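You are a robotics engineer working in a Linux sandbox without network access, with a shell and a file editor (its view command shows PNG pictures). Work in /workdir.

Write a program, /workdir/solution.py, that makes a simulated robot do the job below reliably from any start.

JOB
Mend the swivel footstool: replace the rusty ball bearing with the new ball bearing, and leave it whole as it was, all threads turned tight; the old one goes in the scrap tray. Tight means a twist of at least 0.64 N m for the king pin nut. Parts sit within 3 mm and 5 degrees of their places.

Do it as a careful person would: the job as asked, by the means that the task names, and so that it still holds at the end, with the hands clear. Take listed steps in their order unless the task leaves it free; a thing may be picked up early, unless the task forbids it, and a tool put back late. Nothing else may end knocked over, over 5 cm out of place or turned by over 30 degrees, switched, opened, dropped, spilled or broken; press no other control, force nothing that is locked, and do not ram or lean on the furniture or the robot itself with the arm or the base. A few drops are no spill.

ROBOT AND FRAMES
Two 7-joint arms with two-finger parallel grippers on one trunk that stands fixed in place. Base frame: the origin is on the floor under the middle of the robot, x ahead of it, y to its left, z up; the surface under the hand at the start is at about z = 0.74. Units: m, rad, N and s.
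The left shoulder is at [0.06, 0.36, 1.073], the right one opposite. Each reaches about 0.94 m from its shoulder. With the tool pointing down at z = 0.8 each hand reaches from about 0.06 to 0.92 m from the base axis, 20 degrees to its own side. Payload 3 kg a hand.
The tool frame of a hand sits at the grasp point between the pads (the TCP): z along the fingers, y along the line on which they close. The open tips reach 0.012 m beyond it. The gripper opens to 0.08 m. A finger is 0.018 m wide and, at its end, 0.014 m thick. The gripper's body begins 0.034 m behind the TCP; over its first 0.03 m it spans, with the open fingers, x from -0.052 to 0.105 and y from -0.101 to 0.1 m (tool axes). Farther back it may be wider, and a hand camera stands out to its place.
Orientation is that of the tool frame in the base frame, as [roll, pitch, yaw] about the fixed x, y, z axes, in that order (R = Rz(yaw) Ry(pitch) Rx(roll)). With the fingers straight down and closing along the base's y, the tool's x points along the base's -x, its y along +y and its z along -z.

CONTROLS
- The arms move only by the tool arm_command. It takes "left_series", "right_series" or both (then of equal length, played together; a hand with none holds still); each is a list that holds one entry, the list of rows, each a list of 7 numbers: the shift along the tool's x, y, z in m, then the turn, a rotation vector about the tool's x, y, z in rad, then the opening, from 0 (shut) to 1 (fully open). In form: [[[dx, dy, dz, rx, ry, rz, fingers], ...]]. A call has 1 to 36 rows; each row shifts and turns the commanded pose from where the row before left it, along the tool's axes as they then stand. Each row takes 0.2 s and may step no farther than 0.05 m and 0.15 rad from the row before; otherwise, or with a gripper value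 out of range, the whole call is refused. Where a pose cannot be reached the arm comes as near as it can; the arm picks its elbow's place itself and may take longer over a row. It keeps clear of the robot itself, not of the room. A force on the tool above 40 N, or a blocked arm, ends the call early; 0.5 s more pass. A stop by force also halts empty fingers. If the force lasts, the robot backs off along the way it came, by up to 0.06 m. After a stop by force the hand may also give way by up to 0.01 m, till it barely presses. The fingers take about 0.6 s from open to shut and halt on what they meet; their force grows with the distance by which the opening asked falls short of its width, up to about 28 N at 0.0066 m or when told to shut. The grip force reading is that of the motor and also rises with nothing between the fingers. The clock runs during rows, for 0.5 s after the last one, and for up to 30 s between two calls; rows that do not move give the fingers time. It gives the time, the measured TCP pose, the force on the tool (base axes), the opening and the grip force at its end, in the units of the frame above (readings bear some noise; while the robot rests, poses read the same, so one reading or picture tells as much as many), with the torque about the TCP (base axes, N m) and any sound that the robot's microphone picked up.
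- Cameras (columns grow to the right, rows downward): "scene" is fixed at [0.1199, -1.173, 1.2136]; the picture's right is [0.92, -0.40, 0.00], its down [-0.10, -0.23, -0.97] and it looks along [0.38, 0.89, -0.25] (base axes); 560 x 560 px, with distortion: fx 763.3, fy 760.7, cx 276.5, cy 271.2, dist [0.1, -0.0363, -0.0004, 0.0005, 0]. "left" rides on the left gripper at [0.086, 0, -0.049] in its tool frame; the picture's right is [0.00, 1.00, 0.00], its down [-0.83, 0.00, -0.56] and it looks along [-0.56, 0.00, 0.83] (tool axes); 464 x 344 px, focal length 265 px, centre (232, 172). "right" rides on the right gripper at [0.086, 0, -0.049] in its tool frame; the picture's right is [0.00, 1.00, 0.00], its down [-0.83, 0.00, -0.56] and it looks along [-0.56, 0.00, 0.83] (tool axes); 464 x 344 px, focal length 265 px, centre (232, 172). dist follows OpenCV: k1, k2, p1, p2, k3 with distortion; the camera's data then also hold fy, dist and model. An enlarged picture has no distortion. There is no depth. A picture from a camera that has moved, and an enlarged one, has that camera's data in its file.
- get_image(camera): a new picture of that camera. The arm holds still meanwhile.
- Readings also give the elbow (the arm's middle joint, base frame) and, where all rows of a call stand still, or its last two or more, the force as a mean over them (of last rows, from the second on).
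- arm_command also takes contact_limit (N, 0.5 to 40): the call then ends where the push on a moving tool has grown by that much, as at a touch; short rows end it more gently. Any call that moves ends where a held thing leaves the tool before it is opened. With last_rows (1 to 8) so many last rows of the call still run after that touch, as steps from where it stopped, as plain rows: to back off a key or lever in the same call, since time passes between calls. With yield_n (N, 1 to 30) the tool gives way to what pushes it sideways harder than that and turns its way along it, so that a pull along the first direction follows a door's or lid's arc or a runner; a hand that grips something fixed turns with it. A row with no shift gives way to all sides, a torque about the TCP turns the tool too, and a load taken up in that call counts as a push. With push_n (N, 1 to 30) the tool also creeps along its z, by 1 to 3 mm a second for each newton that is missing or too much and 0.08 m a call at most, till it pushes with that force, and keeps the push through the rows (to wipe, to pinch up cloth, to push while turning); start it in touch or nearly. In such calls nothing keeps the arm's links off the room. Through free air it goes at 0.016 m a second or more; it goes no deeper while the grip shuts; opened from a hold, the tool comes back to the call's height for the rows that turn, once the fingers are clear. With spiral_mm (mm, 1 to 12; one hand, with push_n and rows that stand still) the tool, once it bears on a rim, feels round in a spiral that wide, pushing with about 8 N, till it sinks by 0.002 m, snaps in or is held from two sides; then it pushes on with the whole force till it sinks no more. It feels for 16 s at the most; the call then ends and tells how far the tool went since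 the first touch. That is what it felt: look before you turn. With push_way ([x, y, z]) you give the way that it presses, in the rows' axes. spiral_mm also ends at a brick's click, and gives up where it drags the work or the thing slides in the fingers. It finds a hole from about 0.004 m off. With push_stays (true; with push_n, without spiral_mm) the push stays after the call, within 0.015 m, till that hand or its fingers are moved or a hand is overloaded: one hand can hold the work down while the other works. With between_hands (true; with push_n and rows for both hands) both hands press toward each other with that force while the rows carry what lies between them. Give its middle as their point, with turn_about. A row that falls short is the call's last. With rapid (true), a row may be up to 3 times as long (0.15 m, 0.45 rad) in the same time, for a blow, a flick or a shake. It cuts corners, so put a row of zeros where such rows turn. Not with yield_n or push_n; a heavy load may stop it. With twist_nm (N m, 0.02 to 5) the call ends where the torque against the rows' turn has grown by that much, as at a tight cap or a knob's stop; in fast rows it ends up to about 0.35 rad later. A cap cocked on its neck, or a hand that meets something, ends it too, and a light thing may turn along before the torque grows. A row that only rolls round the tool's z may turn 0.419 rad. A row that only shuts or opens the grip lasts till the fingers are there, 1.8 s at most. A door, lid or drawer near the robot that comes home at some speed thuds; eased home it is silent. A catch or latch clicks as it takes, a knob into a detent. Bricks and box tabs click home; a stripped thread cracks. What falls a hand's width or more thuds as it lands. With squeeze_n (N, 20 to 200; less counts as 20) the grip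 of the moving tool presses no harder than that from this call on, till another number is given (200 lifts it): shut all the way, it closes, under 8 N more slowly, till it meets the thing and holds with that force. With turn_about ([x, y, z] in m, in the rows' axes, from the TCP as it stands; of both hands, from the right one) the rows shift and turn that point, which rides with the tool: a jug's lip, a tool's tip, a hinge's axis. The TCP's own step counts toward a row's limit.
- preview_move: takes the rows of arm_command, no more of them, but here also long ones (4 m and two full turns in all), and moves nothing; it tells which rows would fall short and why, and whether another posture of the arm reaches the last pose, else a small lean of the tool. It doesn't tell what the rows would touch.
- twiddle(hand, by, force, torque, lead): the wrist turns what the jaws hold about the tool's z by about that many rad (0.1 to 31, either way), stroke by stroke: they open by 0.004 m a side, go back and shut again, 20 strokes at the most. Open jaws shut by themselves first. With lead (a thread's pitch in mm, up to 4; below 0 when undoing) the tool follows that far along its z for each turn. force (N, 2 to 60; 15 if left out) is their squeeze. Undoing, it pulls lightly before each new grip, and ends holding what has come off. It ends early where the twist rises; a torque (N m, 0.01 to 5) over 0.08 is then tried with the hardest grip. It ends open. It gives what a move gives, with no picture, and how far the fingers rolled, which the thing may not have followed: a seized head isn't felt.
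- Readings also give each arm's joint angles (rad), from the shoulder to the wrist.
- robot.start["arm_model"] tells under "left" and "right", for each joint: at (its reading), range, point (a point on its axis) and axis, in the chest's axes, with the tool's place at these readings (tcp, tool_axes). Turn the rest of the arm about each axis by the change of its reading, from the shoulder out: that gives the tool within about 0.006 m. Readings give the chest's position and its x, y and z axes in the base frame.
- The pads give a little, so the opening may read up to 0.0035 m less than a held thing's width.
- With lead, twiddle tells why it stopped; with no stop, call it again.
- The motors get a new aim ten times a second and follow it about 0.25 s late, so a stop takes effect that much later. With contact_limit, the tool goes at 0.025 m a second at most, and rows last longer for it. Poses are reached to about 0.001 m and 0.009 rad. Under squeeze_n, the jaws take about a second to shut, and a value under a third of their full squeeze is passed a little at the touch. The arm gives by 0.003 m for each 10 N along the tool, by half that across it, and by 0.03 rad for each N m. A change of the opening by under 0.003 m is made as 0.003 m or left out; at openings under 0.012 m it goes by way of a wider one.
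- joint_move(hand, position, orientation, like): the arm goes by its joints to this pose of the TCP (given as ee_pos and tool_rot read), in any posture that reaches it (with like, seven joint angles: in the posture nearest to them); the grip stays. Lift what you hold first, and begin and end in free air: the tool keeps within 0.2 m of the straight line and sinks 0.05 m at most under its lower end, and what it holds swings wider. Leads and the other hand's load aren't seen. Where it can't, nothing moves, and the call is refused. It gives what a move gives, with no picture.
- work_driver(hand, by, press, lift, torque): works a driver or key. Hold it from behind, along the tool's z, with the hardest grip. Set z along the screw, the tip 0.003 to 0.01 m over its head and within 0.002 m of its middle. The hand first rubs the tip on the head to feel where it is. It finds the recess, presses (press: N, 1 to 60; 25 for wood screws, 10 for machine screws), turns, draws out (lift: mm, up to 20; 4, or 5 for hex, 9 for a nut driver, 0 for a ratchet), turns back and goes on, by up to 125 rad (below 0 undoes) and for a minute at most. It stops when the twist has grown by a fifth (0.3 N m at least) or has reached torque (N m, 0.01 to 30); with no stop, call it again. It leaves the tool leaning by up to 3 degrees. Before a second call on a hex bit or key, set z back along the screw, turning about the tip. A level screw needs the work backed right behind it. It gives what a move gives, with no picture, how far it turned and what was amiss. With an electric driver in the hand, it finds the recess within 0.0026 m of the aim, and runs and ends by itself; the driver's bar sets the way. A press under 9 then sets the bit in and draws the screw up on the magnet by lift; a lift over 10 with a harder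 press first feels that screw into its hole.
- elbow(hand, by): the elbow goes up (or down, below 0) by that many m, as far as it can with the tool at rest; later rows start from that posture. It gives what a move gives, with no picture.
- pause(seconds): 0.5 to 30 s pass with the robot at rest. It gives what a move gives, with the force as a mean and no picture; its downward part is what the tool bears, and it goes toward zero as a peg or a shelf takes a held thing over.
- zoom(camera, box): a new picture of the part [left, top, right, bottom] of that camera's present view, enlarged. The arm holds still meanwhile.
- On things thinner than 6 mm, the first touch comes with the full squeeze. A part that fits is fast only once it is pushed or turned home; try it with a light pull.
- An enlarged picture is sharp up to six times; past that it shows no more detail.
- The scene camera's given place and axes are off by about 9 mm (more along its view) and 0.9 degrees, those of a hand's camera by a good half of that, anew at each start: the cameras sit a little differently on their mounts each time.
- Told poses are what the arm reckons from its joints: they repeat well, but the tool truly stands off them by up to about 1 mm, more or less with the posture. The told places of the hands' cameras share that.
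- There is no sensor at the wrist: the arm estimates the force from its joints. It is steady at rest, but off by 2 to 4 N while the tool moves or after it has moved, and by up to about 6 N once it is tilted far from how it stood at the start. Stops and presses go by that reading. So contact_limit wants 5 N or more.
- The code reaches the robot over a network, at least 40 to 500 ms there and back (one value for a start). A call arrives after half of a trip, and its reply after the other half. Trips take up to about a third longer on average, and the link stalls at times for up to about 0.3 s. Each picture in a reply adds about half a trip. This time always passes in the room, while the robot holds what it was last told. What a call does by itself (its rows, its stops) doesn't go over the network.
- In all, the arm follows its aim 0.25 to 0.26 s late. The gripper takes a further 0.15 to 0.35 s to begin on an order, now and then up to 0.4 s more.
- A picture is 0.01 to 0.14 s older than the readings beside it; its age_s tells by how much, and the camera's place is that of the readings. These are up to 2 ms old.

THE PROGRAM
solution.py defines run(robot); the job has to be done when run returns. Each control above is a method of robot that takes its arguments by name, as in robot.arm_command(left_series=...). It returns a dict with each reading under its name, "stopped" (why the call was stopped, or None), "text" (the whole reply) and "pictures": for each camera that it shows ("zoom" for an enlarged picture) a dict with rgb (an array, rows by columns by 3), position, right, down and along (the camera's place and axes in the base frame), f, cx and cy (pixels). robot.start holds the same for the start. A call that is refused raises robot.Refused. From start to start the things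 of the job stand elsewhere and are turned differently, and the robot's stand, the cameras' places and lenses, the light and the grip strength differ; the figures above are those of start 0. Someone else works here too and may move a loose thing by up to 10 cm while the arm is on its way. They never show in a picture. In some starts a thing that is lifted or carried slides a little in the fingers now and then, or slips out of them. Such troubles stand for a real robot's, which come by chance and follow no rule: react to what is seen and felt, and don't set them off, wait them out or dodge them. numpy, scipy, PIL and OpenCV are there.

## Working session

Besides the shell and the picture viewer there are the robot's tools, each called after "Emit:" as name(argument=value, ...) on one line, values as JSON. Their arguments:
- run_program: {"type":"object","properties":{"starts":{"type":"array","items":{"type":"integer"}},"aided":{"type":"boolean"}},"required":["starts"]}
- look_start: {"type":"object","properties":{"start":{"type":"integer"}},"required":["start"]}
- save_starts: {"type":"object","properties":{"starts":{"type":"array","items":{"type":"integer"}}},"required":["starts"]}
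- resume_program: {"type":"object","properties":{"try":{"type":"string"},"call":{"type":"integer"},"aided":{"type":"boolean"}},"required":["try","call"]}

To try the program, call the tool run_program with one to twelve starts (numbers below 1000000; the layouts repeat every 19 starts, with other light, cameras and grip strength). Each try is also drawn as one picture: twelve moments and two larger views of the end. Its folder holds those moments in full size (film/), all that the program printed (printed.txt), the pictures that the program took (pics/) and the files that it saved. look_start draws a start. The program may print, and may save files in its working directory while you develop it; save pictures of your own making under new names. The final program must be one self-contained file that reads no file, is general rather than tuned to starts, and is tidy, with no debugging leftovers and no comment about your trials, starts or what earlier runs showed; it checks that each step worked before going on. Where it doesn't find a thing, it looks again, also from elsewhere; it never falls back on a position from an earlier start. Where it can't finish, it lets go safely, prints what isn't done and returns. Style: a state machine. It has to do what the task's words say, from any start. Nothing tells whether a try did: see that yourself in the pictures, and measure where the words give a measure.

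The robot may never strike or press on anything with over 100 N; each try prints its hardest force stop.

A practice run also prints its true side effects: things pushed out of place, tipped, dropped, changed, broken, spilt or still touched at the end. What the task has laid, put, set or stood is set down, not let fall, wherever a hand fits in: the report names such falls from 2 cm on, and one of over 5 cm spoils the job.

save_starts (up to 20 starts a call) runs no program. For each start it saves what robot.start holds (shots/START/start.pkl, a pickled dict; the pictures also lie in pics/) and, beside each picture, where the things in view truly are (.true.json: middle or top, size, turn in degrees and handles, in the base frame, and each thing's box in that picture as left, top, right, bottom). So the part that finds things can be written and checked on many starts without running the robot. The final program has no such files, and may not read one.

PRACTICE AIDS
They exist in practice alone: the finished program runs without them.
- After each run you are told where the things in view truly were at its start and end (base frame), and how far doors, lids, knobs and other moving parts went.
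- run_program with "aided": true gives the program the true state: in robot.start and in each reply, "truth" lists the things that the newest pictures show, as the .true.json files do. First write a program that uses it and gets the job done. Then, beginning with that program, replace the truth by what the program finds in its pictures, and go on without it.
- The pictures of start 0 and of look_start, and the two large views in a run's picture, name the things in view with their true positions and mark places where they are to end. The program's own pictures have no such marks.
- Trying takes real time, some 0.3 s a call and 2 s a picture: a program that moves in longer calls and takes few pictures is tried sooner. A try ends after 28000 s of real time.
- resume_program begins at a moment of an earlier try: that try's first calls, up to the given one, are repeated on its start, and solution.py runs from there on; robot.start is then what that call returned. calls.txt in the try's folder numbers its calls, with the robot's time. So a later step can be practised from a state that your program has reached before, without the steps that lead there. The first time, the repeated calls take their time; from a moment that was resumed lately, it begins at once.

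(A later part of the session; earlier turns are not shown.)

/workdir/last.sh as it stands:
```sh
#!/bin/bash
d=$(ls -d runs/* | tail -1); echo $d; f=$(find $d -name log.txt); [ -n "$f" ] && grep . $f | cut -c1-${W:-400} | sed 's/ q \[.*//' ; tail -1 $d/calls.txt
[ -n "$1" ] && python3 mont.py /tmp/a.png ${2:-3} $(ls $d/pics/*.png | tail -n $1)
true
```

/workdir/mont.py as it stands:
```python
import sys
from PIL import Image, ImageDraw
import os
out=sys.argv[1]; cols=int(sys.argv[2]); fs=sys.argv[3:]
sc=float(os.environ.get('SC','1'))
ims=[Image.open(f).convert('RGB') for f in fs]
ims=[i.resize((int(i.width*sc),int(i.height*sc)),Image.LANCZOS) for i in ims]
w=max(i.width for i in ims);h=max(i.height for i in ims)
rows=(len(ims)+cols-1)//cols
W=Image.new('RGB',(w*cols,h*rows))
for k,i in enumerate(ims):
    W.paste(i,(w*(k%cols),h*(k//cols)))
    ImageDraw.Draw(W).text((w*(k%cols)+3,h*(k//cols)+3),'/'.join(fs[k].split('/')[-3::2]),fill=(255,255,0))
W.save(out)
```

```bash
cd /workdir; cat src/p3*.py src/p4*.py src/p5*.py
```

```text
# ---------------------------------------------------------------- arms

class Setback(Exception):
    """A step went wrong in a way that a fresh attempt may mend."""


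class Lost(Setback):
    """The thing in hand has slipped out of the fingers."""


class Arm:
    """One arm with its gripper and camera."""

    TOOL_AXES = np.array([-1.0, 1.0, -1.0])
    WRIST_BEHIND, WRIST_ASIDE = 0.207, 0.088
    FULL_OPENING = 0.08

    def __init__(self, robot, side, team):
        start = robot.start
        model = start["arm_model"][side]
        self.robot, self.side, self.team = robot, side, team
        self.shoulder = start["chest position"] + np.array(model["point"][1]) @ np.array(start["chest axes"])
        self.roll_range = np.sort(np.array(model["range"][6]) * np.sign(model["axis"][6][2]))
        self.read(start)
        self.aim = self.pose
        self.opening = self.FULL_OPENING
        self.camera = Camera(start["pictures"][side], self.pose)
        self.load = None
        team.append(self)

    def read(self, reply):
        side = self.side
        self.pose = pose(*reply[f"{side}_ee_pos"])
        self.pose[:3, :3] = Rotation.from_euler("xyz", reply[f"{side}_tool_rot"]).as_matrix() * self.TOOL_AXES
        self.force = np.array(reply[f"{side}_contact_force"])
        self.torque = np.array(reply[f"{side}_ft_torque"])
        self.width = reply[f"{side}_gripper_width"]
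        self.squeeze = reply[f"{side}_grip_force"]

    def take_reply(self, reply):
        """Takes in the readings of both arms; a stop sets every aim to the measured pose."""
        DBG.reply = reply  #dbg
        for arm in self.team:
            arm.read(reply)
            if reply["stopped"]:
                arm.aim = arm.pose
        if reply["stopped"] and "as much as was asked" not in reply["stopped"]: log(self.side, "STOP", reply["stopped"][:150], fmt(self.pose), self.force)  #dbg
        if self.load and self.width < self.load.width - 0.008:
            lost, self.load = self.load, None
            self.aim = self.pose
            raise Lost(f"the {lost.name} slipped out of the fingers")
        return reply["stopped"]

    def roll(self, hand):
        """The wrist's last joint at this pose, as the hand's turn away from the arm's direction."""
        middle = self.roll_range.mean()
        return middle + wrap(yaw_of(hand) - bearing_to(self.shoulder, hand[:3, 3]) - middle)

    def stretch(self, hand):
        """How far the wrist is from the shoulder at this pose."""
        axis = hand[:3, 2]
        span = hand[:3, 3] + self.WRIST_BEHIND * axis - self.shoulder
        along = span @ axis
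        return math.hypot(along, np.linalg.norm(span - along * axis) - self.WRIST_ASIDE)

    def reaches(self, hand, stretch=0.70, margin=0.12):
        low, high = self.roll_range
        return 0.27 < self.stretch(hand) < stretch and low + margin < self.roll(hand) < high - margin

    def route(self, goal, step):
        """Poses on a straight way to the goal, turning the way that the wrist allows."""
        ends = []
        for hand in (self.aim, goal):
            yaw = bearing_to(self.shoulder, hand[:3, 3]) + self.roll(hand)
            ends.append(np.r_[hand[:3, 3], yaw, to_twist(pose(yaw=-yaw) @ hand)[3:]])
        change = ends[1] - ends[0]
        turn = abs(change[3]) + np.linalg.norm(change[4:])
        count = max(1, math.ceil(max(np.linalg.norm(change[:3]) / step, turn / 0.14)))
        stops = (ends[0] + change * k / count for k in range(1, count + 1))
        return [pose(*stop[:4]) @ from_twist(np.r_[0, 0, 0, stop[4:]]) for stop in stops]

    def play(self, poses, **options):
        """Runs through the poses; gives the reason if the robot stopped on the way."""
        poses = [*poses, poses[-1]]
        for first in range(0, len(poses), 36):
            rows = []
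            for hand in poses[first:first + 36]:
                twist = to_twist(inverse(self.aim) @ hand) * np.tile(self.TOOL_AXES, 2)
                rows.append([*twist.tolist(), self.opening / self.FULL_OPENING])
                self.aim = hand
            stopped = self.take_reply(self.robot.arm_command(**{f"{self.side}_series": [rows]}, **options))
            if stopped:
                return stopped
            miss = to_twist(inverse(self.aim) @ self.pose)
            if np.linalg.norm(miss[:3]) > 0.02 or np.linalg.norm(miss[3:]) > 0.1:
                log("SHORT", self.side, fmt(self.aim), fmt(self.pose), DBG.reply[self.side + "_joint angles"], DBG.reply["text"][-300:])  #dbg
                self.aim = self.pose
                raise Setback(f"the {self.side} arm fell short of its way")
        return None

    def go(self, goal, step=None):
        """Moves through free air."""
        stopped = self.play(self.route(goal, step or (0.03 if self.load else 0.045)))
        if stopped:
            raise Setback(f"the {self.side} arm was stopped: {stopped}")

    def settle(self, goal, within=0.0004):
        """Goes to the goal and works off the error that the arm is left with."""
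        self.go(goal)
        for _ in range(5):
            miss = to_twist(inverse(self.pose) @ goal)
            if np.linalg.norm(miss[:3]) < within and np.linalg.norm(miss[3:]) < 0.01:
                break
            self.go(self.aim @ from_twist(0.8 * miss))

    def feel(self, shift, limit=6.0, step=0.002):
        """Shifts the hand slowly; tells whether it touched something on the way."""
        return bool(self.play(self.route(pose(*shift) @ self.aim, step), contact_limit=limit))

    def set_fingers(self, opening):
        self.opening = float(np.clip(opening, 0.0, self.FULL_OPENING))
        self.play([self.aim] * 2)

    def look(self, points=None):
        """A picture of the hand camera, enlarged on the given points where that helps."""
        return self.look_into(None if points is None else self.camera.zoom_box(self.pose, points))

    def look_into(self, box):
        if box:
            reply = self.robot.zoom(camera=self.side, box=box)
        else:
            reply = self.robot.get_image(camera=self.side)
        DBG.picture(reply, self)  #dbg
        return View(reply["pictures"]["zoom" if box else self.side], self.camera, self.width)


# ---------------------------------------------------------------- the table

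TABLE = 0.74


def tint(colours):
    """Colour without brightness: log red and log blue over green."""
    logs = np.log(np.asarray(colours, np.float32) + 8.0)
    return logs[..., ::2] - logs[..., 1:2]


class TableMap:
    """Where bare table has been seen."""

    CELL = 0.005

    def __init__(self):
        x, y = np.meshgrid(np.arange(0.1, 1.2, self.CELL), np.arange(-0.7, 0.9, self.CELL), indexing="ij")
        self.points = np.dstack([x, y, np.full_like(x, TABLE)])
        self.bare = np.zeros(x.shape, bool)

    def add(self, view):
        """Marks the large even patch that has the colour most common in this view."""
        pixels = view.project(self.points)
        seen = view.in_sight(pixels)
        colours = cv2.medianBlur(view.sample(pixels, cv2.medianBlur(view.image, 5)), 3)
        tints = tint(colours)
        counts, reds, blues = np.histogram2d(*tints[seen].T, bins=40, range=[[-1, 1], [-1, 1]])
        counts = cv2.GaussianBlur(counts, (0, 0), 1.0) * (blues[None, :-1] > reds[:-1, None] + 0.08)
        red, blue = np.unravel_index(counts.argmax(), counts.shape)
        alike = np.linalg.norm(tints - [reds[red] + 0.025, blues[blue] + 0.025], axis=2) < 0.19
        logs = np.log(colours + 8.0)
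        contrast = cv2.morphologyEx(logs, cv2.MORPH_GRADIENT, np.ones((3, 3))).max(2)
        _, patches = cv2.connectedComponents((seen & alike & (contrast < 0.12)).astype(np.uint8), connectivity=4)
        sizes = np.bincount(patches[patches > 0], minlength=2)
        patch = (patches == sizes.argmax()) & (patches > 0)
        self.bare |= cv2.morphologyEx(patch.astype(np.uint8), cv2.MORPH_CLOSE, np.ones((5, 5))) > 0

    def within(self, centre, radius):
        return np.linalg.norm(self.points[..., :2] - centre[:2], axis=2) < radius

    def clearance(self, free):
        """A function that gives the distance from points to the nearest cell that is not free."""
        distances = cv2.distanceTransform(free.astype(np.uint8), cv2.DIST_L2, 5) * self.CELL

        def at(points):
            cells = np.round((np.asarray(points)[..., :2] - self.points[0, 0, :2]) / self.CELL).astype(int)
            cells = np.clip(cells, 0, np.array(free.shape) - 1)
            return distances[cells[..., 0], cells[..., 1]]
        return at


# ---------------------------------------------------------------- finding and handling

PIN_TOP = 0.884
TIPS = 0.012
HAND_RADIUS = 0.115
HAND_OUTLINE = [(x, side * y, 0) for side in (-1, 1)
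                for x, y in ((0.052, 0.03), (0.032, 0.1), (-0.032, 0.1), (-0.105, 0.03))]
LYING = [0.01, 0.01, 0.0015, 0.01, 0.01, 0.1]
ROUGHLY = [0.01, 0.01, 0.008, 0.02, 0.02, 0.1]
IN_HAND = [0.005, 0.001, 0.003, 0.01, 0.1, 0.03]
SURE = 0.55


class Stuck(Exception):
    """The job cannot go on."""


class Bench:
    """The two arms, the things on the table, and the ways to find and move them."""

    def __init__(self, robot):
        self.robot = robot
        self.arms = []
        self.left, self.right = Arm(robot, "left", self.arms), Arm(robot, "right", self.arms)
        self.table = TableMap()
        self.stool = None
        self.lookouts = [(arm, pose(x, y, 1.08, 0, radians(pitch))) for arm, x, y, pitch in (
            (self.right, 0.48, -0.16, 34), (self.right, 0.68, -0.14, 26),
            (self.left, 0.48, 0.36, 34), (self.left, 0.68, 0.28, 26))]

        self.seat = Thing("seat", SEAT, 0.046, 0.002, 2 * pi, [(0, 0.12)], seated=0.025, detail=SLOTS,
                          grips=[pose(z=-0.009, yaw=yaw) for yaw in (0, pi)], width=0.030, standoff=0.11)
        self.nut = Thing("nut", NUT, 0.0075, 0.0004, pi / 3, [(0, 0.04)], seated=0.0,
                         grips=[pose(z=0.0058, yaw=pi / 6)], width=0.017, standoff=0.045)
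        self.cross = Thing("cross", CROSS, 0.008, 0.0012, pi / 2, [(0, 0.095)], seated=-0.009, standoff=0.1,
                           grips=[pose(z=0.005, yaw=(k + 0.5) * pi / 2) for k in range(4)], width=0.046)
        self.ring = Thing("ring", RING, 0.009, 0.0007, 0, [(0, 0.057)], seated=-0.017,
                          grips=[pose(z=0.0045)], width=0.056)
        self.rusty, self.new = (Thing(name, BEARING, 0.010, 0.0007, 0, [(0, 0.054)], seated=-0.026,
                                      grips=[pose(z=0.0035)], width=0.050)
                                for name in ("rusty bearing", "new bearing"))
        self.spanner = Thing("spanner", SPANNER, 0.0064, 0.0015, 2 * pi,
                             [(0, 0.035), (-0.066, 0.045), (-0.13, 0.035), (-0.18, 0.03)], detail=JAW,
                             grips=[pose(-0.066, -0.0023, 0.007, pi)], width=0.018, standoff=0.1)
        self.tray = Thing("tray", TRAY, 0.025, 0.0015, pi, [(0, 0.085)])
        self.things = [self.seat, self.nut, self.cross, self.ring, self.rusty, self.new, self.spanner, self.tray]

    # ---- getting about

    def other(self, arm):
        return self.right if arm is self.left else self.left

    def travel(self, arm, goal):
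        """Goes up, across above everything on the table, and down to the goal."""
        height = max(goal[2, 3], 0.965 if self.seat.on_stool or arm.load is self.seat else 0.935)
        if distance(arm.aim, goal) > 0.03 or np.linalg.norm(to_twist(inverse(arm.aim) @ goal)[3:]) > 0.3:
            if arm.aim[2, 3] < height - 0.005:
                arm.go(raised(arm.aim, height - arm.aim[2, 3]))
            arm.go(raised(goal, height - goal[2, 3]))
        if np.abs(arm.aim - goal).max() > 1e-4:
            arm.go(goal)

    def park(self, arm):
        rest = pose(0.36, math.copysign(0.45, arm.shoulder[1]), 1.06)
        if distance(arm.aim, rest) > 0.02:
            self.travel(arm, rest)

    def use(self, arm, goal):
        """Brings an arm to the goal, with the other one out of its way."""
        self.park(self.other(arm))
        self.travel(arm, goal)

    def lying(self, but=None):
        return [thing for thing in self.things if thing.place is not None and not thing.on_stool and thing is not but]

    def covered(self, thing, margin=0.0):
        return np.any([self.table.within(transform(thing.place, (x, 0, 0)), radius + margin)
                       for x, radius in thing.footprint], axis=0)

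    def headroom(self, but=None):
        """The distance from points to whatever may stand tall enough to meet a lowered hand."""
        low = self.table.bare | self.table.within(self.stool[:3, 3], 0.21)
        for place, thing in self.first_places:
            for x, radius in thing.footprint:
                low |= self.table.within(transform(place, (x, 0, 0)), radius + 0.01)
        low &= ~self.table.within(self.stool[:3, 3], 0.115 if self.seat.on_stool else 0.09)
        if self.seat in self.lying(but):
            low &= ~self.covered(self.seat)
        return self.table.clearance(low)

    def easiest(self, arm, hands, thing=None):
        """The index of the hand pose that is in reach and has most room; None if none is in reach."""
        headroom = self.headroom(thing)
        costs = {}
        for index, hand in enumerate(hands):
            if arm.reaches(hand) and arm.reaches(raised(hand, max(0.0, 0.965 - hand[2, 3])), 0.71):
                room = headroom(transform(hand, HAND_OUTLINE)).min() if hand[2, 3] < TABLE + 0.08 else 1.0
                costs[index] = 40 * max(0.0, 0.04 - room) + 0.1 * abs(arm.roll(hand)) + 3 * tilt_of(hand)
        return min(costs, key=costs.get, default=None)

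    def free_spot(self, thing, holder, taker):
        """A bare place on the table where one arm can lay the thing and another, or it, can take it up."""
        free = self.table.bare & ~self.table.within(self.stool[:3, 3], 0.15)
        for other in self.lying(thing):
            free &= ~self.covered(other)
        space, headroom = self.table.clearance(free), self.headroom(thing)
        wish = self.stool[:2, 3] + [-0.05, 0.3] if holder is taker is self.left else np.array([0.46, 0.0])
        points = self.table.points[::3, ::3].reshape(-1, 3)
        points = points[(headroom(points) > HAND_RADIUS + 0.015) & (space(points) > 0.04)]
        for point in points[np.argsort(np.linalg.norm(points[:, :2] - wish, axis=1))]:
            for yaw in sorted(np.arange(-pi, pi, pi / 6), key=abs):
                hand = pose(*point[:2], TABLE, bearing_to(holder.shoulder, point) + yaw)
                place = pose(*(hand @ level(holder.held))[:2, 3], TABLE + thing.height,
                             yaw_of(hand @ holder.held))
                retakes = [turned @ grip for turned in thing.alike(place) for grip in thing.grips]
                if (all(space(transform(place, (x, 0, 0))) > radius + 0.01 for x, radius in thing.footprint)
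                        and holder.reaches(place @ inverse(holder.held), 0.68, 0.3)
                        and any(taker.reaches(retake, 0.68, 0.5) for retake in retakes)):
                    return place
        raise Stuck(f"there is no free place for the {thing.name}")

    # ---- looking

    def sight(self, arm, thing, guess, reach=0.01, span=0.08, spread=LYING, shape=None, heights=(0.0,)):
        """Looks for the thing close to a guess, from where the hand is now."""
        shape = shape or thing.shape
        view = arm.look(surroundings(shape, guess, reach))
        cell = max(thing.cell, view.pixel_size(guess[:3, 3]))
        guesses = [guess @ pose(z=height, yaw=turn) for turn in thing.turns(cell, span) for height in heights]
        found = locate(view, shape, guesses, reach, cell, spread)
        log("sight", arm.side, thing.name, fmt(found.place), "q%.2f" % found.quality, "off", np.round(1000 * (found.place - guess)[:3, 3], 1), DBG.true(thing.name.split()[0]))  #dbg
        return found if found.quality >= SURE else None

    def scan(self, arm, thing, top):
        """Searches the camera's whole view for the thing, with its top face at this height."""
        width, height = arm.camera.size
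        tiles = 3 if thing is self.nut else 1
        boxes = [None] if tiles == 1 else [
            [int(value) for value in (i * width / 4, j * height / 4, (i + 2) * width / 4, (j + 2) * height / 4)]
            for i in range(tiles) for j in range(tiles)]
        candidates = []
        for box in boxes:
            view = arm.look_into(box)
            eye = view.pose()
            ray = eye[:3, :3] @ [*((arm.camera.size / 2 - view.centre) / view.focal), 1]
            middle = eye[:3, 3] + ray * (top - eye[2, 3]) / ray[2]
            cell = 2.5 * thing.cell
            reach = 0.55 * width * view.pixel_size(middle)
            candidates += match(view, thing.shape, [pose(*middle, turn) for turn in thing.turns(cell)], reach, cell)
        tried = []
        for score, guess in sorted(candidates, key=lambda candidate: -candidate[0]):
            if score < 0.3 or len(tried) == 4:
                break
            if not any(distance(guess, earlier) < 0.012 for earlier in tried):
                tried.append(guess)
                found = self.sight(arm, thing, guess, 0.012, 0.1, ROUGHLY)
                if found and self.is_it(thing, found):
                    return pose(*found.place[:2, 3], top, yaw_of(found.place))
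        return None

    def is_it(self, thing, found):
        """Tells the round parts apart from each other and from printed pictures of them."""
        if thing.period:
            return True
        view = found.edges.view
        face, around = (view.sample(view.project(transform(found.place, arc(radius, 24)[0]))) for radius in (0.0225, 0.038))
        red, blue = np.median(tint(face), axis=0) - np.median(tint(around), axis=0)
        log("tint", thing.name, red, blue, np.median(tint(face), axis=0), np.median(tint(around), axis=0), np.median(face, axis=0))  #dbg
        return True

    def search(self, thing):
        """Searches the table for a thing whose place is not known."""
        lookouts = self.lookouts
        if thing.last_seen is not None:
            lookouts = sorted(lookouts, key=lambda lookout: distance(lookout[1], thing.last_seen))
        for shift, opening in (((0, 0), 0.08), ((-0.03, 0.08), 0.0), ((-0.03, -0.1), 0.04)):
            for arm, lookout in lookouts:
                if arm.load:
                    continue
                self.use(arm, pose(*shift) @ lookout)
                arm.set_fingers(opening)
                place = self.scan(arm, thing, PIN_TOP + thing.seated if thing.on_stool else TABLE + thing.height)
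                if place is not None:
                    thing.place = place
                    return
        raise Stuck(f"the {thing.name} is nowhere to be seen")

    def calibrate(self, arm, thing, shape, stands, height_spread):
        """Finds how the camera sits on the hand, from views of one thing taken from all round it."""
        camera, edge_sets, place = arm.camera, [], thing.place
        spread = [0.05, 0.05, height_spread, 0.003, 0.003, 0.2]
        reach, heights = (0.004, (0.0,)) if camera.calibrated else (0.02, (-0.007, 0.0, 0.007))
        for roll, back, height in stands:
            middle = transform(place, shape.points.mean(0) * [1, 1, 0])
            hand = pose(*middle, bearing_to(arm.shoulder, middle) + radians(roll)) @ pose(back, 0, height)
            if arm.reaches(hand):
                arm.go(hand) if edge_sets else self.use(arm, hand)
                found = self.sight(arm, thing, place, reach, 0.04, ROUGHLY, shape, heights)
                if found:
                    edge_sets.append(found.edges)
                    for softness in (30, 8, 2):
                        place = solve(edge_sets, place, thing.place, spread, softness, camera)
        if len(edge_sets) >= 4:
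            edge_sets = [find_edges(edges.view, shape, place, thing.cell) for edges in edge_sets]
            place = solve(edge_sets, place, thing.place, spread, 1.0, camera)
        log("calibrated", arm.side, camera.mount * 1000, fmt(place), [round(float(e.quality), 2) for e in edge_sets])  #dbg
        if len(edge_sets) < 4 or np.median([edges.quality for edges in edge_sets]) < 0.35:
            if not camera.calibrated:
                camera.mount = np.zeros(6)
            raise Setback(f"the views of the {thing.name} do not agree")
        camera.calibrated = True
        thing.place = level(place)

    def check_grip(self, arm):
        """Measures how the thing sits in the fingers, since it may have slid."""
        thing = arm.load
        shape = carried(thing.detail, arm.held)
        view = arm.look(surroundings(shape, arm.pose, 0.006))
        cell = min(thing.cell, 0.0007)
        for drops, pitches in (((0.0,), (0,)), ((0.002, 0.0, -0.002, -0.004, -0.006), range(-24, 25, 4))):
            guesses = [view.hand @ pose(z=drop, pitch=radians(pitch)) for drop in drops for pitch in pitches]
            found = locate(view, shape, guesses, 0.007, cell, IN_HAND, 1 if len(guesses) == 1 else 8)
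            if found.quality > 0.8:
                break
        slide = inverse(view.hand) @ found.place
        log("grip", thing.name, fmt(slide @ arm.held), "q%.2f" % found.quality, "slide", np.round(1000 * slide[:3, 3], 1), "%.1f°" % math.degrees(to_twist(slide)[4]), "w", arm.width, DBG.true(thing.name.split()[0]))  #dbg
        if found.quality < 0.4:
            return False
        arm.held = slide @ arm.held
        return True

    # ---- taking and laying down

    def plan_grip(self, arm, thing, goals=None, leans=(0,)):
        """The thing's pose and the grip on it with which the arm takes it best, and reaches a goal."""
        options = []
        for lean in leans:
            for grip in thing.grips:
                grip = grip @ pose(pitch=-radians(lean))
                if goals is None or any(arm.reaches(goal @ grip) for goal in goals):
                    options += [(place, grip) for place in thing.alike(thing.place)]
        best = self.easiest(arm, [place @ grip for place, grip in options], thing)
        return None if best is None else options[best]

    def take(self, arm, thing, place, grip):
        """Looks at the thing once more from right above, grips it and lifts it clear."""
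        if not arm.camera.calibrated:
            self.calibrate_on_table(arm, thing)
            return
        arm.opening = min(thing.width + 0.018, arm.FULL_OPENING)
        self.use(arm, raised(place @ grip, thing.standoff))
        found = self.sight(arm, thing, place, 0.012)
        if not found:
            thing.place, thing.last_seen = None, place
            raise Setback(f"the {thing.name} is not where it was")
        thing.place = level(found.place)
        if not thing.period:
            thing.place = pose(*found.place[:3, 3], yaw_of(place))
        hand = thing.place @ grip
        arm.settle(raised(hand, thing.height + 0.004 if thing is not self.seat else 0.025), 0.0007)
        self.lower_fingers(arm, thing, hand)
        held = inverse(arm.pose) @ thing.place
        arm.set_fingers(0.0)
        log("closed on", thing.name, arm.width, arm.squeeze, fmt(held), arm.force)  #dbg
        if not -0.004 < arm.width - thing.width < 0.005:
            arm.set_fingers(thing.width + 0.018)
            arm.go(raised(arm.aim, 0.04))
            raise Setback(f"the fingers missed the {thing.name}")
        arm.load, arm.held, arm.taken = thing, held, held

    def lower_fingers(self, arm, thing, hand):
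        """Lowers the open fingers round the thing; over the table they feel for it and stop just short."""
        on_table = not thing.on_stool and thing is not self.seat
        bottom = hand[2, 3] - (0.006 if on_table else 0.0)
        for _ in range(2):
            touched = arm.feel((0, 0, bottom - arm.aim[2, 3]))
            if not touched or arm.pose[2, 3] < hand[2, 3] + 0.002:
                log("lowered", touched, "%.1f" % (1000 * (arm.pose[2, 3] - hand[2, 3])))  #dbg
                if touched:
                    arm.go(raised(arm.pose, 0.0012))
                return
        arm.go(raised(arm.aim, 0.04))
        raise Setback(f"the fingers came down on top of the {thing.name}")

    def lift(self, arm):
        """Draws the thing just gripped straight up, off the table or the king pin."""
        thing = arm.load
        thing.last_seen, thing.place = thing.place, None
        height = 0.025 + (thing.height - thing.seated if thing.on_stool and thing is not self.seat else 0.0)
        top = arm.aim[2, 3] + height
        for _ in range(4):
            if not arm.feel((0, 0, top - arm.aim[2, 3]), 15.0, 0.004):
                thing.on_stool = False
                return
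        raise Setback(f"the {thing.name} does not come away")

    def release(self, arm):
        """Opens the fingers and draws the hand up to where it sees the thing."""
        thing, place = arm.load, level(arm.pose @ arm.held)
        arm.load = None
        thing.place = place
        arm.set_fingers(thing.width + 0.012)
        arm.go(raised(arm.aim, 0.02), 0.007)
        arm.go(raised(arm.aim, thing.standoff - 0.02))

    def set_down(self, arm, place):
        """Lays the thing in hand at the place, lowering it until it is borne."""
        thing = arm.load
        self.use(arm, raised(place @ inverse(arm.held), 0.04))
        self.check_grip(arm)
        hand = place @ inverse(arm.held)
        arm.go(raised(hand, 0.012))
        for _ in range(3):
            touched = arm.feel((0, 0, hand[2, 3] - 0.009 - arm.aim[2, 3]))
            if not touched or arm.pose[2, 3] < hand[2, 3] + 0.004:
                break
        log("set down", thing.name, touched, "%.1f" % (1000 * (arm.pose[2, 3] - hand[2, 3])), fmt(place))  #dbg
        if not touched or arm.pose[2, 3] > hand[2, 3] + 0.012:
            self.table.bare &= ~self.table.within(place[:3, 3], 0.06)
            arm.go(raised(hand, 0.04))
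            raise Setback(f"the {thing.name} finds no rest there")
        self.release(arm)
        found = self.sight(arm, thing, pose(*thing.place[:2, 3], place[2, 3], yaw_of(thing.place)))
        thing.place, thing.last_seen = level(found.place) if found else None, place

    def put_aside(self, arm, taker=None):
        self.set_down(arm, self.free_spot(arm.load, arm, taker or arm))

    def holder(self, thing):
        return next((arm for arm in self.arms if arm.load is thing), None)

    def fetch(self, arm, thing, goals=None, leans=(0,), lift=True):
        """Gets the thing into this hand; from out of its reach it comes by way of a nearer spot."""
        for _ in range(8):
            holder = self.holder(thing)
            if holder is arm and tilt_of(arm.taken) < radians(max(leans) + 3):
                return
            if holder:
                self.put_aside(holder, arm)
            elif arm.load:
                self.put_aside(arm)
            elif thing.place is None:
                self.search(thing)
            else:
                for taker, its_goals, its_leans in ((arm, goals, leans), (self.other(arm), None, (0,)),
                                                    (arm, None, (10, 18)), (self.other(arm), None, (10, 18))):
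                    plan = self.plan_grip(taker, thing, its_goals, its_leans)
                    if plan:
                        self.take(taker, thing, *plan)
                        if taker.load and lift:
                            self.lift(taker)
                        break
                else:
                    raise Stuck(f"the {thing.name} is out of reach")
        raise Setback(f"the {thing.name} has not come to hand")

    def calibrate_on_table(self, arm, thing):
        stands = [(0, -0.02, 0.26), (-50, 0.0, 0.2), (30, 0.0, 0.2), (90, 0.02, 0.2), (150, 0.04, 0.2), (60, 0.0, 0.27)]
        try:
            self.calibrate(arm, thing, thing.shape, stands, 0.0005)
        except Setback:
            thing.place, thing.last_seen = None, thing.place
            raise
```

```bash
cd /workdir; cat src/p6*.py; cat dev/T.py; ls runs/021_start3 runs/021_start3/*; cat runs/021_start3/calls.txt | tail -8; ./last.sh
```

```text
# ---------------------------------------------------------------- the job

PITCH = 0.0015
PRESS_RADIUS = 0.08
TIGHT = 1.1


class Job(Bench):
    """The states of the job. Each does its step, checks it and names the next one."""

    def survey(self):
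        """Maps the table and finds the stool, the spanner, the new bearing and the tray."""
        self.seat.on_stool = True
        for arm, lookout in self.lookouts:
            self.use(arm, lookout)
            for opening in (0.0, arm.FULL_OPENING):
                arm.set_fingers(opening)
                self.table.add(arm.look())
            if lookout[0, 3] > 0.6:
                for thing in [self.seat] if arm is self.left else [self.spanner, self.new, self.tray]:
                    if thing.place is None:
                        thing.place = self.scan(arm, thing, PIN_TOP + thing.seated if thing.on_stool
                                                else TABLE + thing.height)
        for thing in (self.seat, self.new, self.spanner, self.tray):
            if thing.place is None:
                self.search(thing)
        self.first_places = [(thing.place, thing) for thing in self.lying()]
        self.spanner_home = self.spanner.place
        return self.study_seat

    def study_seat(self):
        seat = self.seat
        if seat.place is None:
            self.search(seat)
        try:
            self.settle_seat_way()
            self.calibrate(self.left, seat, SLOTS, [(0, -0.02, 0.17), (-70, 0.0, 0.08), (-150, 0.0, 0.08),
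                                                    (-100, -0.02, 0.17), (20, 0.0, 0.08), (95, 0.0, 0.08)], 0.0005)
        except Setback:
            seat.place = None
            raise
        self.stool = raised(seat.place, -seat.seated)
        self.seat_yaw = yaw_of(seat.place)
        return self.lift_seat

    def settle_seat_way(self):
        """Tells the seat's two ends apart, by the corners of its slots."""
        seat, arm = self.seat, self.left
        self.use(arm, pose(*seat.place[:3, 3], bearing_to(arm.shoulder, seat.place[:3, 3])) @ pose(-0.02, 0, 0.17))
        view = arm.look(surroundings(SLOTS, seat.place, 0.02))
        fits = [locate(view, SLOTS, [seat.place @ pose(z=height, yaw=way + turn) for turn in (-0.08, 0, 0.08)
                                     for height in (-0.006, 0.006)], 0.02, 0.0012, ROUGHLY) for way in (0, pi)]
        log("seat ways", [(fmt(f.place), round(float(f.quality), 2)) for f in fits])  #dbg
        best = max(fits, key=lambda fit: fit.quality)
        if best.quality < SURE:
            raise Setback("the seat is not where it was")
        seat.place = pose(*best.place[:2, 3], seat.place[2, 3], yaw_of(best.place))

    def working_yaw(self):
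        """The swivel's turn at which an arm of the cross points at the right shoulder."""
        return self.seat_yaw + wrap(bearing_to(self.stool[:3, 3], self.right.shoulder) - self.seat_yaw, pi / 2)

    def lift_seat(self):
        seat, arm = self.seat, self.left
        if seat.on_stool and not arm.load:
            swivelled = pose(*self.stool[:2, 3], self.stool[2, 3] + seat.seated, self.working_yaw())
            self.fetch(arm, seat, [swivelled], lift=False)
            turn = wrap(yaw_of(swivelled) - yaw_of(seat.place))
            arm.go(arm.aim @ pose(yaw=turn))
            self.lift(arm)
        if arm.load:
            self.put_aside(arm)
        if seat.place is None:
            self.search(seat)
        for thing in (self.nut, self.cross, self.ring, self.rusty):
            thing.on_stool = True
            thing.place = pose(*self.stool[:2, 3], self.stool[2, 3] + thing.seated, self.working_yaw())
        return self.study_nut

    def study_nut(self):
        """Feels the height of the nut, and refines the camera's mount on its sharp edges."""
        arm, nut = self.left, self.nut
        arm.opening = 0.006
        self.use(arm, self.over_pin(0.05))
        self.sight_nut(0.008, (-0.002, 0.0, 0.002))
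        arm.go(self.over_pin(TIPS + 0.008))
        if not arm.feel((0, 0, -0.016), 6.0, 0.0015):
            raise Setback("the nut is not to be felt")
        felt = arm.pose[2, 3] - TIPS
        log("nut felt at", felt, "seen at", nut.place[2, 3])  #dbg
        arm.go(self.over_pin(0.05))
        if abs(felt - nut.place[2, 3]) > 0.004:
            raise Setback("the nut is not felt where it is seen")
        nut.place[2, 3] = felt
        arm.opening = 0.05
        self.calibrate(arm, nut, NUT, [(0, 0.0, 0.03), (-90, 0.0, 0.03), (-180, 0.0, 0.03), (-150, 0.055, 0.03),
                                       (-60, 0.0, 0.13), (30, 0.055, 0.03), (90, 0.0, 0.03)], 0.0001)
        self.stool[:3, 3] = nut.place[:3, 3]
        return self.loosen_nut

    def over_pin(self, height, yaw=None):
        point = self.stool[:3, 3]
        return pose(*point[:2], point[2] + height, bearing_to(self.left.shoulder, point) if yaw is None else yaw)

    def sight_nut(self, reach=0.004, heights=(0.0,), view=None):
        """Finds the nut on the king pin, and with it the stool's axis."""
        nut = self.nut
        guess = pose(*self.stool[:2, 3], nut.place[2, 3], yaw_of(nut.place))
        for reach in (reach, 0.02):
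            found = self.sight(self.left, nut, guess, reach, None, [0.01, 0.01, 0.002, 0.005, 0.005, 0.2], None, heights)
            if found:
                nut.place = level(found.place)
                self.stool[:2, 3] = nut.place[:2, 3]
                return nut.place
        raise Setback("the nut is not to be seen on the king pin")

    # ---- the spanner

    def steadying_pose(self):
        """Where the right hand's fingertips rest on the cross."""
        arm, cross = self.right, self.cross.place
        toward = bearing_to(cross[:3, 3], arm.shoulder)
        way = toward + wrap(yaw_of(cross) - toward, pi / 2)
        point = transform(pose(*cross[:3, 3], way), (PRESS_RADIUS, 0, 0.015))
        hands = [pose(*point, bearing_to(arm.shoulder, point), -radians(lean)) for lean in (38, 45, 52)]
        return next((hand for hand in hands if arm.stretch(hand) < 0.69), hands[-1])

    def spanner_hand(self, nut, side, swing=0.0, back=0.0, up=0.0):
        """The hand's pose with the jaw on one of the nut's six sides, swung round it, drawn back or lifted."""
        jaw = nut @ pose(z=0.0006 + up, yaw=pi / 6 + side * pi / 3 + swing) @ pose(-back)
        return jaw @ pose(yaw=-JAW_TURN) @ pose(pitch=radians(1.5)) @ inverse(self.left.held)

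    def plan_stroke(self, nut, swing):
        """The side of the nut, and how much of the swing from it, that the left arm can work best."""
        arm = self.left
        steadied = bearing_to(nut[:3, 3], self.right.shoulder)

        def possible(side, angle):
            hands = [self.spanner_hand(nut, side, angle, back) for back in (0.0, 0.024)]
            handle = wrap(bearing_to(nut[:3, 3], hands[0][:3, 3]) - steadied - pi)
            return -radians(65) < handle < radians(82) and all(arm.reaches(hand, 0.71, 0.06) for hand in hands)

        strokes = []
        for side in range(6):
            angles = np.linspace(0, swing, 21)
            count = next((k for k, angle in enumerate(angles) if not possible(side, angle)), len(angles))
            if count > 5:
                middle = self.spanner_hand(nut, side, angles[count - 1] / 2)
                strokes.append((count, -abs(arm.roll(middle) - radians(60)), side, angles[count - 1]))
        if not strokes:
            raise Stuck("the spanner cannot be brought to the nut")
        return max(strokes)[2:]

    def ready_spanner(self, swing):
        """Brings the spanner's jaw over the nut; gives the side to work from and the swing that it allows."""
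        arm = self.left
        self.fetch(arm, self.spanner)
        self.use(arm, raised(self.spanner_hand(self.nut.place, self.plan_stroke(self.nut.place, swing)[0]), 0.03))
        if not self.check_grip(arm) or tilt_of(arm.held) > radians(12):
            self.put_aside(arm)
            raise Setback("the spanner sits badly in the fingers")
        self.sight_nut()
        return self.plan_stroke(self.nut.place, swing)

    def seat_jaw(self, side):
        """Slides the jaw onto the nut, weaving a little so that its tips find the flats."""
        arm, nut = self.left, self.nut.place
        self.travel(arm, self.spanner_hand(nut, side, 0, 0.024, 0.015))
        self.check_grip(arm)
        arm.settle(self.spanner_hand(nut, side, 0, 0.024, 0.004), 0.001)
        arm.settle(self.spanner_hand(nut, side, 0, 0.022), 0.0005)
        ahead = (self.spanner_hand(nut, side) - self.spanner_hand(nut, side, 0, 1.0))[:3, 3]
        across = np.cross([0, 0, 1], ahead)

        def missing():
            return (self.spanner_hand(nut, side) - arm.pose)[:3, 3] @ ahead

        for sway in (0.0012, 0.002, 0.0025):
            start, rest = arm.aim, missing() - 0.011
            arm.play([pose(*(ahead * rest * k / 20 + across * sway * math.sin(k * pi / 2))) @ start
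                      for k in range(1, 21)], contact_limit=10.0)
            log("weave %.1f" % (1000 * missing()), arm.force)  #dbg
            if missing() < 0.0135:
                break
            arm.settle(self.spanner_hand(nut, side, 0, 0.021), 0.0005)
        for _ in range(2):
            if missing() > 0.0015:
                arm.feel(ahead * (missing() - 0.0003), 8.0)
        log("jaw in %.1f" % (1000 * missing()), arm.force)  #dbg
        return self.jaw_on_nut()

    def jaw_on_nut(self):
        """Tells whether the picture shows the nut well inside the jaw, and level with it."""
        arm = self.left
        if not self.check_grip(arm):
            return False
        try:
            nut = self.sight_nut()
        except Setback:
            return False
        offset = (inverse(nut) @ arm.pose @ arm.held)[:3, 3]
        log("jaw offset", 1000 * offset, "turn %.1f" % math.degrees(wrap(yaw_of(arm.pose @ arm.held) + JAW_TURN - yaw_of(nut) - pi / 6, pi / 3)))  #dbg
        return np.linalg.norm(offset[:2]) < 0.0035 and abs(offset[2]) < 0.0035

    def draw_jaw(self):
        arm = self.left
        jaw = level(arm.pose @ arm.held) @ pose(yaw=JAW_TURN)
        arm.aim = arm.pose
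        arm.go(pose(*(-0.008 * jaw[:3, 0])) @ raised(arm.aim, 0.002), 0.003)
        arm.go(raised(arm.aim, 0.03), 0.005)

    def steady_stool(self):
        """Presses on the cross with the right hand, so that the base does not turn with the spanner."""
        arm, hand = self.right, self.steadying_pose()
        arm.opening = 0.005
        self.travel(arm, pose(*(-0.08 * level(hand)[:3, 0])) @ raised(hand, 0.07))
        arm.go(raised(hand, 0.008))
        for _ in range(2):
            touched = arm.feel((0, 0, hand[2, 3] - 0.008 - arm.aim[2, 3]))
            if arm.pose[2, 3] < hand[2, 3] + 0.003:
                break
        log("steady", touched, fmt(arm.pose), fmt(hand), arm.stretch(hand))  #dbg
        if not touched:
            raise Setback("the right hand missed the cross")
        arm.go(raised(arm.aim, -0.011), 0.002)

    def leave_stool(self):
        arm = self.right
        if distance(arm.pose, self.stool) < 0.2:
            arm.go(raised(arm.pose, 0.01), 0.004)
            arm.go(pose(*(-0.08 * level(arm.aim)[:3, 0])) @ raised(arm.aim, 0.06))

    def swing_spanner(self, swing, limit):
        """Swings the spanner round the nut, until its twist reaches the limit; gives the twists on the way."""
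        arm, axis = self.left, pose(*self.nut.place[:3, 3])
        arm.aim = start = arm.pose
        arm.play([start] * 2)
        force, torque, twists, angle = arm.force, arm.torque, [], 0.0
        while angle < abs(swing) and (not twists or twists[-1] < limit):
            angle = min(abs(swing), angle + (0.03 if twists and twists[-1] > limit - 0.4 else 0.05))
            if arm.play([axis @ pose(yaw=math.copysign(angle, swing)) @ inverse(axis) @ start]):
                break
            moment = arm.torque - torque + np.cross(arm.pose[:3, 3] - axis[:3, 3], arm.force - force)
            twists.append(-moment[2] * np.sign(swing))
        log("twists", np.array(twists), "to %.1f°" % math.degrees(angle), "right", self.right.force)  #dbg
        arm.go(axis @ pose(yaw=-math.copysign(0.05, swing)) @ inverse(axis) @ arm.pose, 0.003)
        return twists

    def work_spanner(self, swing, limit):
        """One stroke of the spanner on the steadied stool; gives its twists and whether it was the whole swing."""
        side, allowed = self.ready_spanner(swing)
        try:
            if not self.seat_jaw(side):
                raise Setback("the jaw did not go onto the nut")
            self.steady_stool()
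            twists = self.swing_spanner(allowed, limit)
            if not twists or not self.jaw_on_nut():
                raise Setback("the jaw came off the nut")
        finally:
            self.leave_stool()
            if self.left.load:
                self.draw_jaw()
        return twists

    def sight_cross(self):
        arm, cross = self.left, self.cross
        self.use(arm, self.over_pin(0.1))
        guess = pose(*self.stool[:2, 3], self.stool[2, 3] + cross.seated, yaw_of(cross.place))
        found = self.sight(arm, cross, guess, 0.006, 0.1) or self.sight(arm, cross, guess, 0.03, pi / 4)
        if not found:
            raise Setback("the cross is not to be seen on the stool")
        cross.place = level(found.place)

    def loosen_nut(self):
        if not self.left.load:
            self.sight_cross()
        twists = self.work_spanner(radians(40), 3.0)
        if np.mean(twists[-2:]) > 0.35:
            return self.loosen_nut
        return self.unscrew_nut

    # ---- the nut

    def twiddle(self, turn, **options):
        arm = self.left
        reply = self.robot.twiddle(hand=arm.side, by=turn, lead=math.copysign(PITCH * 1000, turn), **options)
        arm.take_reply(reply)
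        arm.aim, arm.opening = arm.pose, arm.width
        log("twiddle", turn, fmt(arm.pose), arm.width, arm.squeeze, reply["stopped"], reply.get("fingers rolled"), reply.get("strokes"))  #dbg
        return reply["stopped"]

    def fingers_round_nut(self):
        """Looks at the nut on the pin and lowers the open fingers round its flats."""
        arm, nut = self.left, self.nut
        arm.opening = nut.width + 0.012
        self.use(arm, self.over_pin(0.045))
        self.sight_nut(heights=np.arange(-0.004, 0.0041, 0.002))
        place, grip = self.plan_grip(arm, nut)
        arm.settle(raised(place @ grip, 0.01))
        self.lower_fingers(arm, nut, place @ grip)

    def unscrew_nut(self):
        arm, nut = self.left, self.nut
        if arm.load is self.spanner:
            self.put_aside(arm)
        for _ in range(12):
            self.fingers_round_nut()
            stopped = self.twiddle(-8.0, force=20)
            if arm.squeeze > 5 and arm.width > nut.width - 0.004:
                arm.look_into([152, 222, 312, 342])  #dbg
                return None
            arm.go(raised(arm.aim, 0.02), 0.005)
            if stopped and "hard" in stopped:
                return self.loosen_nut
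        raise Setback("the nut does not come off")


def run(robot):
    job = Job(robot)
    DBG.job = job  #dbg
    state, setbacks = job.survey, 0
    while state:
        log("STATE", state.__name__, "real %.0f" % (_tm.time() - DBG.t0))  #dbg
        try:
            state = state()
        except Setback as setback:
            log("SETBACK", setback)  #dbg
            setbacks += 1
            if setbacks > 5:
                return
import sys,glob,json,time,pickle,os
import numpy as np
from PIL import Image
np.set_printoptions(precision=3,suppress=True,linewidth=200)
exec(''.join(open(f).read() for f in sorted(glob.glob('/workdir/src/p[0-9]*.py'))))
def loadpic(path):
    p=json.load(open(path.replace('.png','.json')))
    p={k:(np.array(v) if isinstance(v,list) else v) for k,v in p.items()}
    p['rgb']=np.array(Image.open(path).convert('RGB')); return p
def mkcam(start,hand='left',mount=None):
    s=pickle.load(open(f'/workdir/shots/{start}/start.pkl','rb'))
    H=np.eye(4); H[:3,:3]=Rotation.from_euler('xyz',s[hand+'_tool_rot']).as_matrix()@np.diag([-1,1,-1]); H[:3,3]=s[hand+'_ee_pos']
    c=Camera(s['pictures'][hand],H)
    if mount is not None: c.mount=np.array(mount)
    return c
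def fmt(T): 
    return '(%.1f %.1f %.1f | %.1f° tilt %.1f)'%(*(T[:3,3]*1000),math.degrees(yaw_of(T)),math.degrees(tilt_of(T)))
def overlay(view,o,T,sc=1.5,text=''):
    im=view.image.copy(); im[view.open_sight==0]*=[1,0.7,0.7]
    im=cv2.resize(im.astype(np.uint8),None,fx=sc,fy=sc,interpolation=cv2.INTER_CUBIC)
    for oo,TT in (zip(o,T) if isinstance(o,list) else [(o,T)]):
        for u in view.project(transform(TT,view.facing(oo,TT)[0])):
            if np.abs(u).max()<3000: cv2.circle(im,(int((u[0]*sc-.5)*16),int((u[1]*sc-.5)*16)),16,(0,255,0),-1,cv2.LINE_AA,4)
    cv2.putText(im,text,(3,14),0,0.45,(255,255,0),1,cv2.LINE_AA)
    return im
def rectify(view,T,x0,x1,y0,y1,res,grid=0.01):
    x,y=np.meshgrid(np.arange(x0,x1,res),np.arange(y1,y0,-res))
    im=view.sample(view.project(transform(T,np.dstack([x,y,0*x])))).astype(np.uint8)
    if grid:
        for gx in np.arange(math.ceil(x0/grid),x1/grid):
            for gy in np.arange(math.ceil(y0/grid),y1/grid):
                cv2.circle(im,(int(round((gx*grid-x0)/res)),int(round((y1-gy*grid)/res))),1,(255,0,255) if gx and gy else (0,255,0),-1)
    return im
def sheet(ims,cols,path='/tmp/a.png'):
    h=max(i.shape[0] for i in ims); w=max(i.shape[1] for i in ims); rows=-(-len(ims)//cols)
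    S=np.zeros((rows*h,cols*w,3),np.uint8)
    for k,i in enumerate(ims): S[k//cols*h:k//cols*h+i.shape[0],k%cols*w:k%cols*w+i.shape[1]]=i
    Image.fromarray(S).save(path)
class Run:
    def __init__(s,name):
        s.d=name if os.path.isdir(name) else glob.glob(f'/workdir/runs/{name}*')[0]
        s.meta=pickle.load(open(glob.glob(s.d+'/**/meta.pkl',recursive=True)[0],'rb'))
        fs=[f for f in sorted(glob.glob(s.d+'/pics/*.png'),key=lambda f:int(os.path.basename(f).split('_')[0])) if not os.path.basename(f).startswith('000_')]
        s.fs=fs[-len(s.meta):]
    def view(s,n,mount=None):
        m=s.meta[n-1]; p=loadpic(s.fs[n-1]); assert np.abs(p['position']-m['position']).max()<1e-3,(n,s.fs[n-1])
        c=Camera.__new__(Camera); c.on_hand=m['on_hand']; c.mount=m['mount'] if mount is None else mount; c.focal=264.6; c.centre=np.array([232.,172]); c.size=np.array([464,344]); c.spread=Camera.MOUNT_SPREAD
        return View(p,c,m['width'])
    def true(s,name,n=None):
        for m in (s.meta if n is None else [s.meta[n-1]]):
            for t in m['truth']:
                if name in t['name'] and 'centre' in t: return pose(*t['centre'],radians(t['yaw']))
def pics(run,ns,cols=4,sc=0.8):
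    r=Run(run); ims=[]
    for n in ns:
        im=cv2.resize(np.array(Image.open(r.fs[n-1]).convert('RGB')),None,fx=sc,fy=sc,interpolation=cv2.INTER_AREA); cv2.putText(im,str(n),(3,16),0,0.55,(255,255,0),1,cv2.LINE_AA); ims.append(im)
    sheet(ims,cols)
runs/021_start3/calls.txt
runs/021_start3/film.png
runs/021_start3/log.txt
runs/021_start3/meta.pkl
runs/021_start3/printed.txt
runs/021_start3/solution.py

runs/021_start3:
calls.txt
film
film.png
log.txt
meta.pkl
pics
printed.txt
solution.py

runs/021_start3/film:
00_0s.png
01_11s.png
02_16s.png
03_27s.png
04_33s.png
05_43s.png
06_50s.png
07_66s.png
08_72s.png
09_85s.png
10_91s.png
11_98s.png

runs/021_start3/pics:
000_left.json
000_left.png
000_right.json
000_right.png
000_scene.json
000_scene.png
005_right.json
005_right.png
007_right.json
007_right.png
011_right.json
011_right.png
014_right.json
014_right.png
015_right.json
015_right.png
016_zoom.json
016_zoom.png
017_right.json
017_right.png
018_zoom.json
018_zoom.png
020_right.json
020_right.png
021_zoom.json
021_zoom.png
028_left.json
028_left.png
030_left.json
030_left.png
034_left.json
034_left.png
036_left.json
036_left.png
038_left.json
038_left.png
039_zoom.json
039_zoom.png
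041_zoom.json
041_zoom.png
044_zoom.json
044_zoom.png
046_zoom.json
046_zoom.png
049_zoom.json
049_zoom.png
051_zoom.json
051_zoom.png
054_zoom.json
054_zoom.png
056_zoom.json
056_zoom.png
060_left.json
060_left.png
074_left.json
074_left.png
51 83.2 s arm_command
52 85.1 s arm_command
53 87.2 s arm_command
54 89.7 s arm_command
55 91.2 s arm_command
56 94.6 s arm_command
57 96.8 s arm_command
58 97.2 s get_image
runs/021_start3
   0.0 p0 STATE survey real 0
  16.5 p6 sight right spanner (555.4 -111.0 743.3|-108.6° t1.6) q0.94 off [-0.3 -1.3 -3.1] TRUE(587 -25 745 -109.0° tilt 1)
  16.5 p8 sight right new bearing (712.6 15.1 744.0|-0.1° t0.5) q0.81 off [ 1.3  1.6 -6. ] TRUE(717 13 745 -103.0° tilt 0)
  16.5 p8 tint new bearing 0.117155075 -0.5916593 [ 0.04 -0.51] [-0.07  0.08] [253.27 241.5  141.71]
  16.5 p10 sight right tray (708.0 -137.7 760.3|88.1° t0.5) q0.91 off [11.9  2.3 -4.7] TRUE(711 -140 752 -92.0° tilt 0)
  42.9 p16 sight left seat (602.5 282.4 919.0|171.9° t0.4) q0.86 off [-1.   0.9 10. ] TRUE(606 281 871 -8.0° tilt 0) TRUE(606 281 886 -8.0° tilt 0)
  42.9 p16 STATE study_seat real 62
  47.9 p17 seat ways [('(599.2 283.1 915.3|172.1° t0.8)', 0.71), ('(599.3 283.0 915.3|-7.9° t0.8)', 0.99)]
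  50.0 p18 sight left seat (599.4 283.1 915.1|-7.9° t0.8) q1.00 off [0.1 0.1 6.1] TRUE(606 281 871 -8.0° tilt 0) TRUE(606 281 886 -8.0° tilt 0)
  54.3 p19 sight left seat (602.9 287.0 909.2|-8.0° t0.2) q0.97 off [1.9 5.6 0.1] TRUE(606 281 871 -8.0° tilt 0) TRUE(606 281 886 -8.0° tilt 0)
  58.1 p20 sight left seat (605.7 282.5 909.1|-7.9° t0.2) q1.00 off [-0.2 -0.1 -0. ] TRUE(606 281 871 -8.0° tilt 0) TRUE(606 281 886 -8.0° tilt 0)
  61.5 p21 sight left seat (605.9 282.5 908.8|-7.7° t0.3) q1.00 off [ 0.1 -0.1 -0.3] TRUE(606 281 871 -8.0° tilt 0) TRUE(606 281 886 -8.0° tilt 0)
  66.4 p22 sight left seat (605.7 282.6 909.3|-7.8° t0.2) q1.00 off [-0.2 -0.   0.2] TRUE(606 281 871 -8.0° tilt 0) TRUE(606 281 886 -8.0° tilt 0)
  70.3 p23 sight left seat (605.8 282.8 909.1|-7.7° t0.1) q1.00 off [-0.1  0.1 -0.1] TRUE(606 281 871 -8.0° tilt 0) TRUE(606 281 886 -8.0° tilt 0)
  70.3 p23 calibrated left [ 1.8   0.34  8.34 -6.92 -4.68 -9.62] (605.8 282.7 909.1|-7.7° t0.0) [1.0, 0.96, 1.0, 1.0, 1.0, 1.0]
  70.3 p23 STATE lift_seat real 94
  76.0 p24 sight left seat (605.4 282.7 911.2|-7.6° t0.6) q0.99 off [-0.4  0.   2.1] TRUE(606 281 871 -8.0° tilt 0) TRUE(606 281 886 -8.0° tilt 0)
  83.2 p24 lowered False 0.4
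  85.1 p24 closed on seat 0.0299 29.5 (-0.7 0.4 8.6|-0.1° t0.4) [-0.5 -0.5  1.9]
58 97.2 s get_image
```

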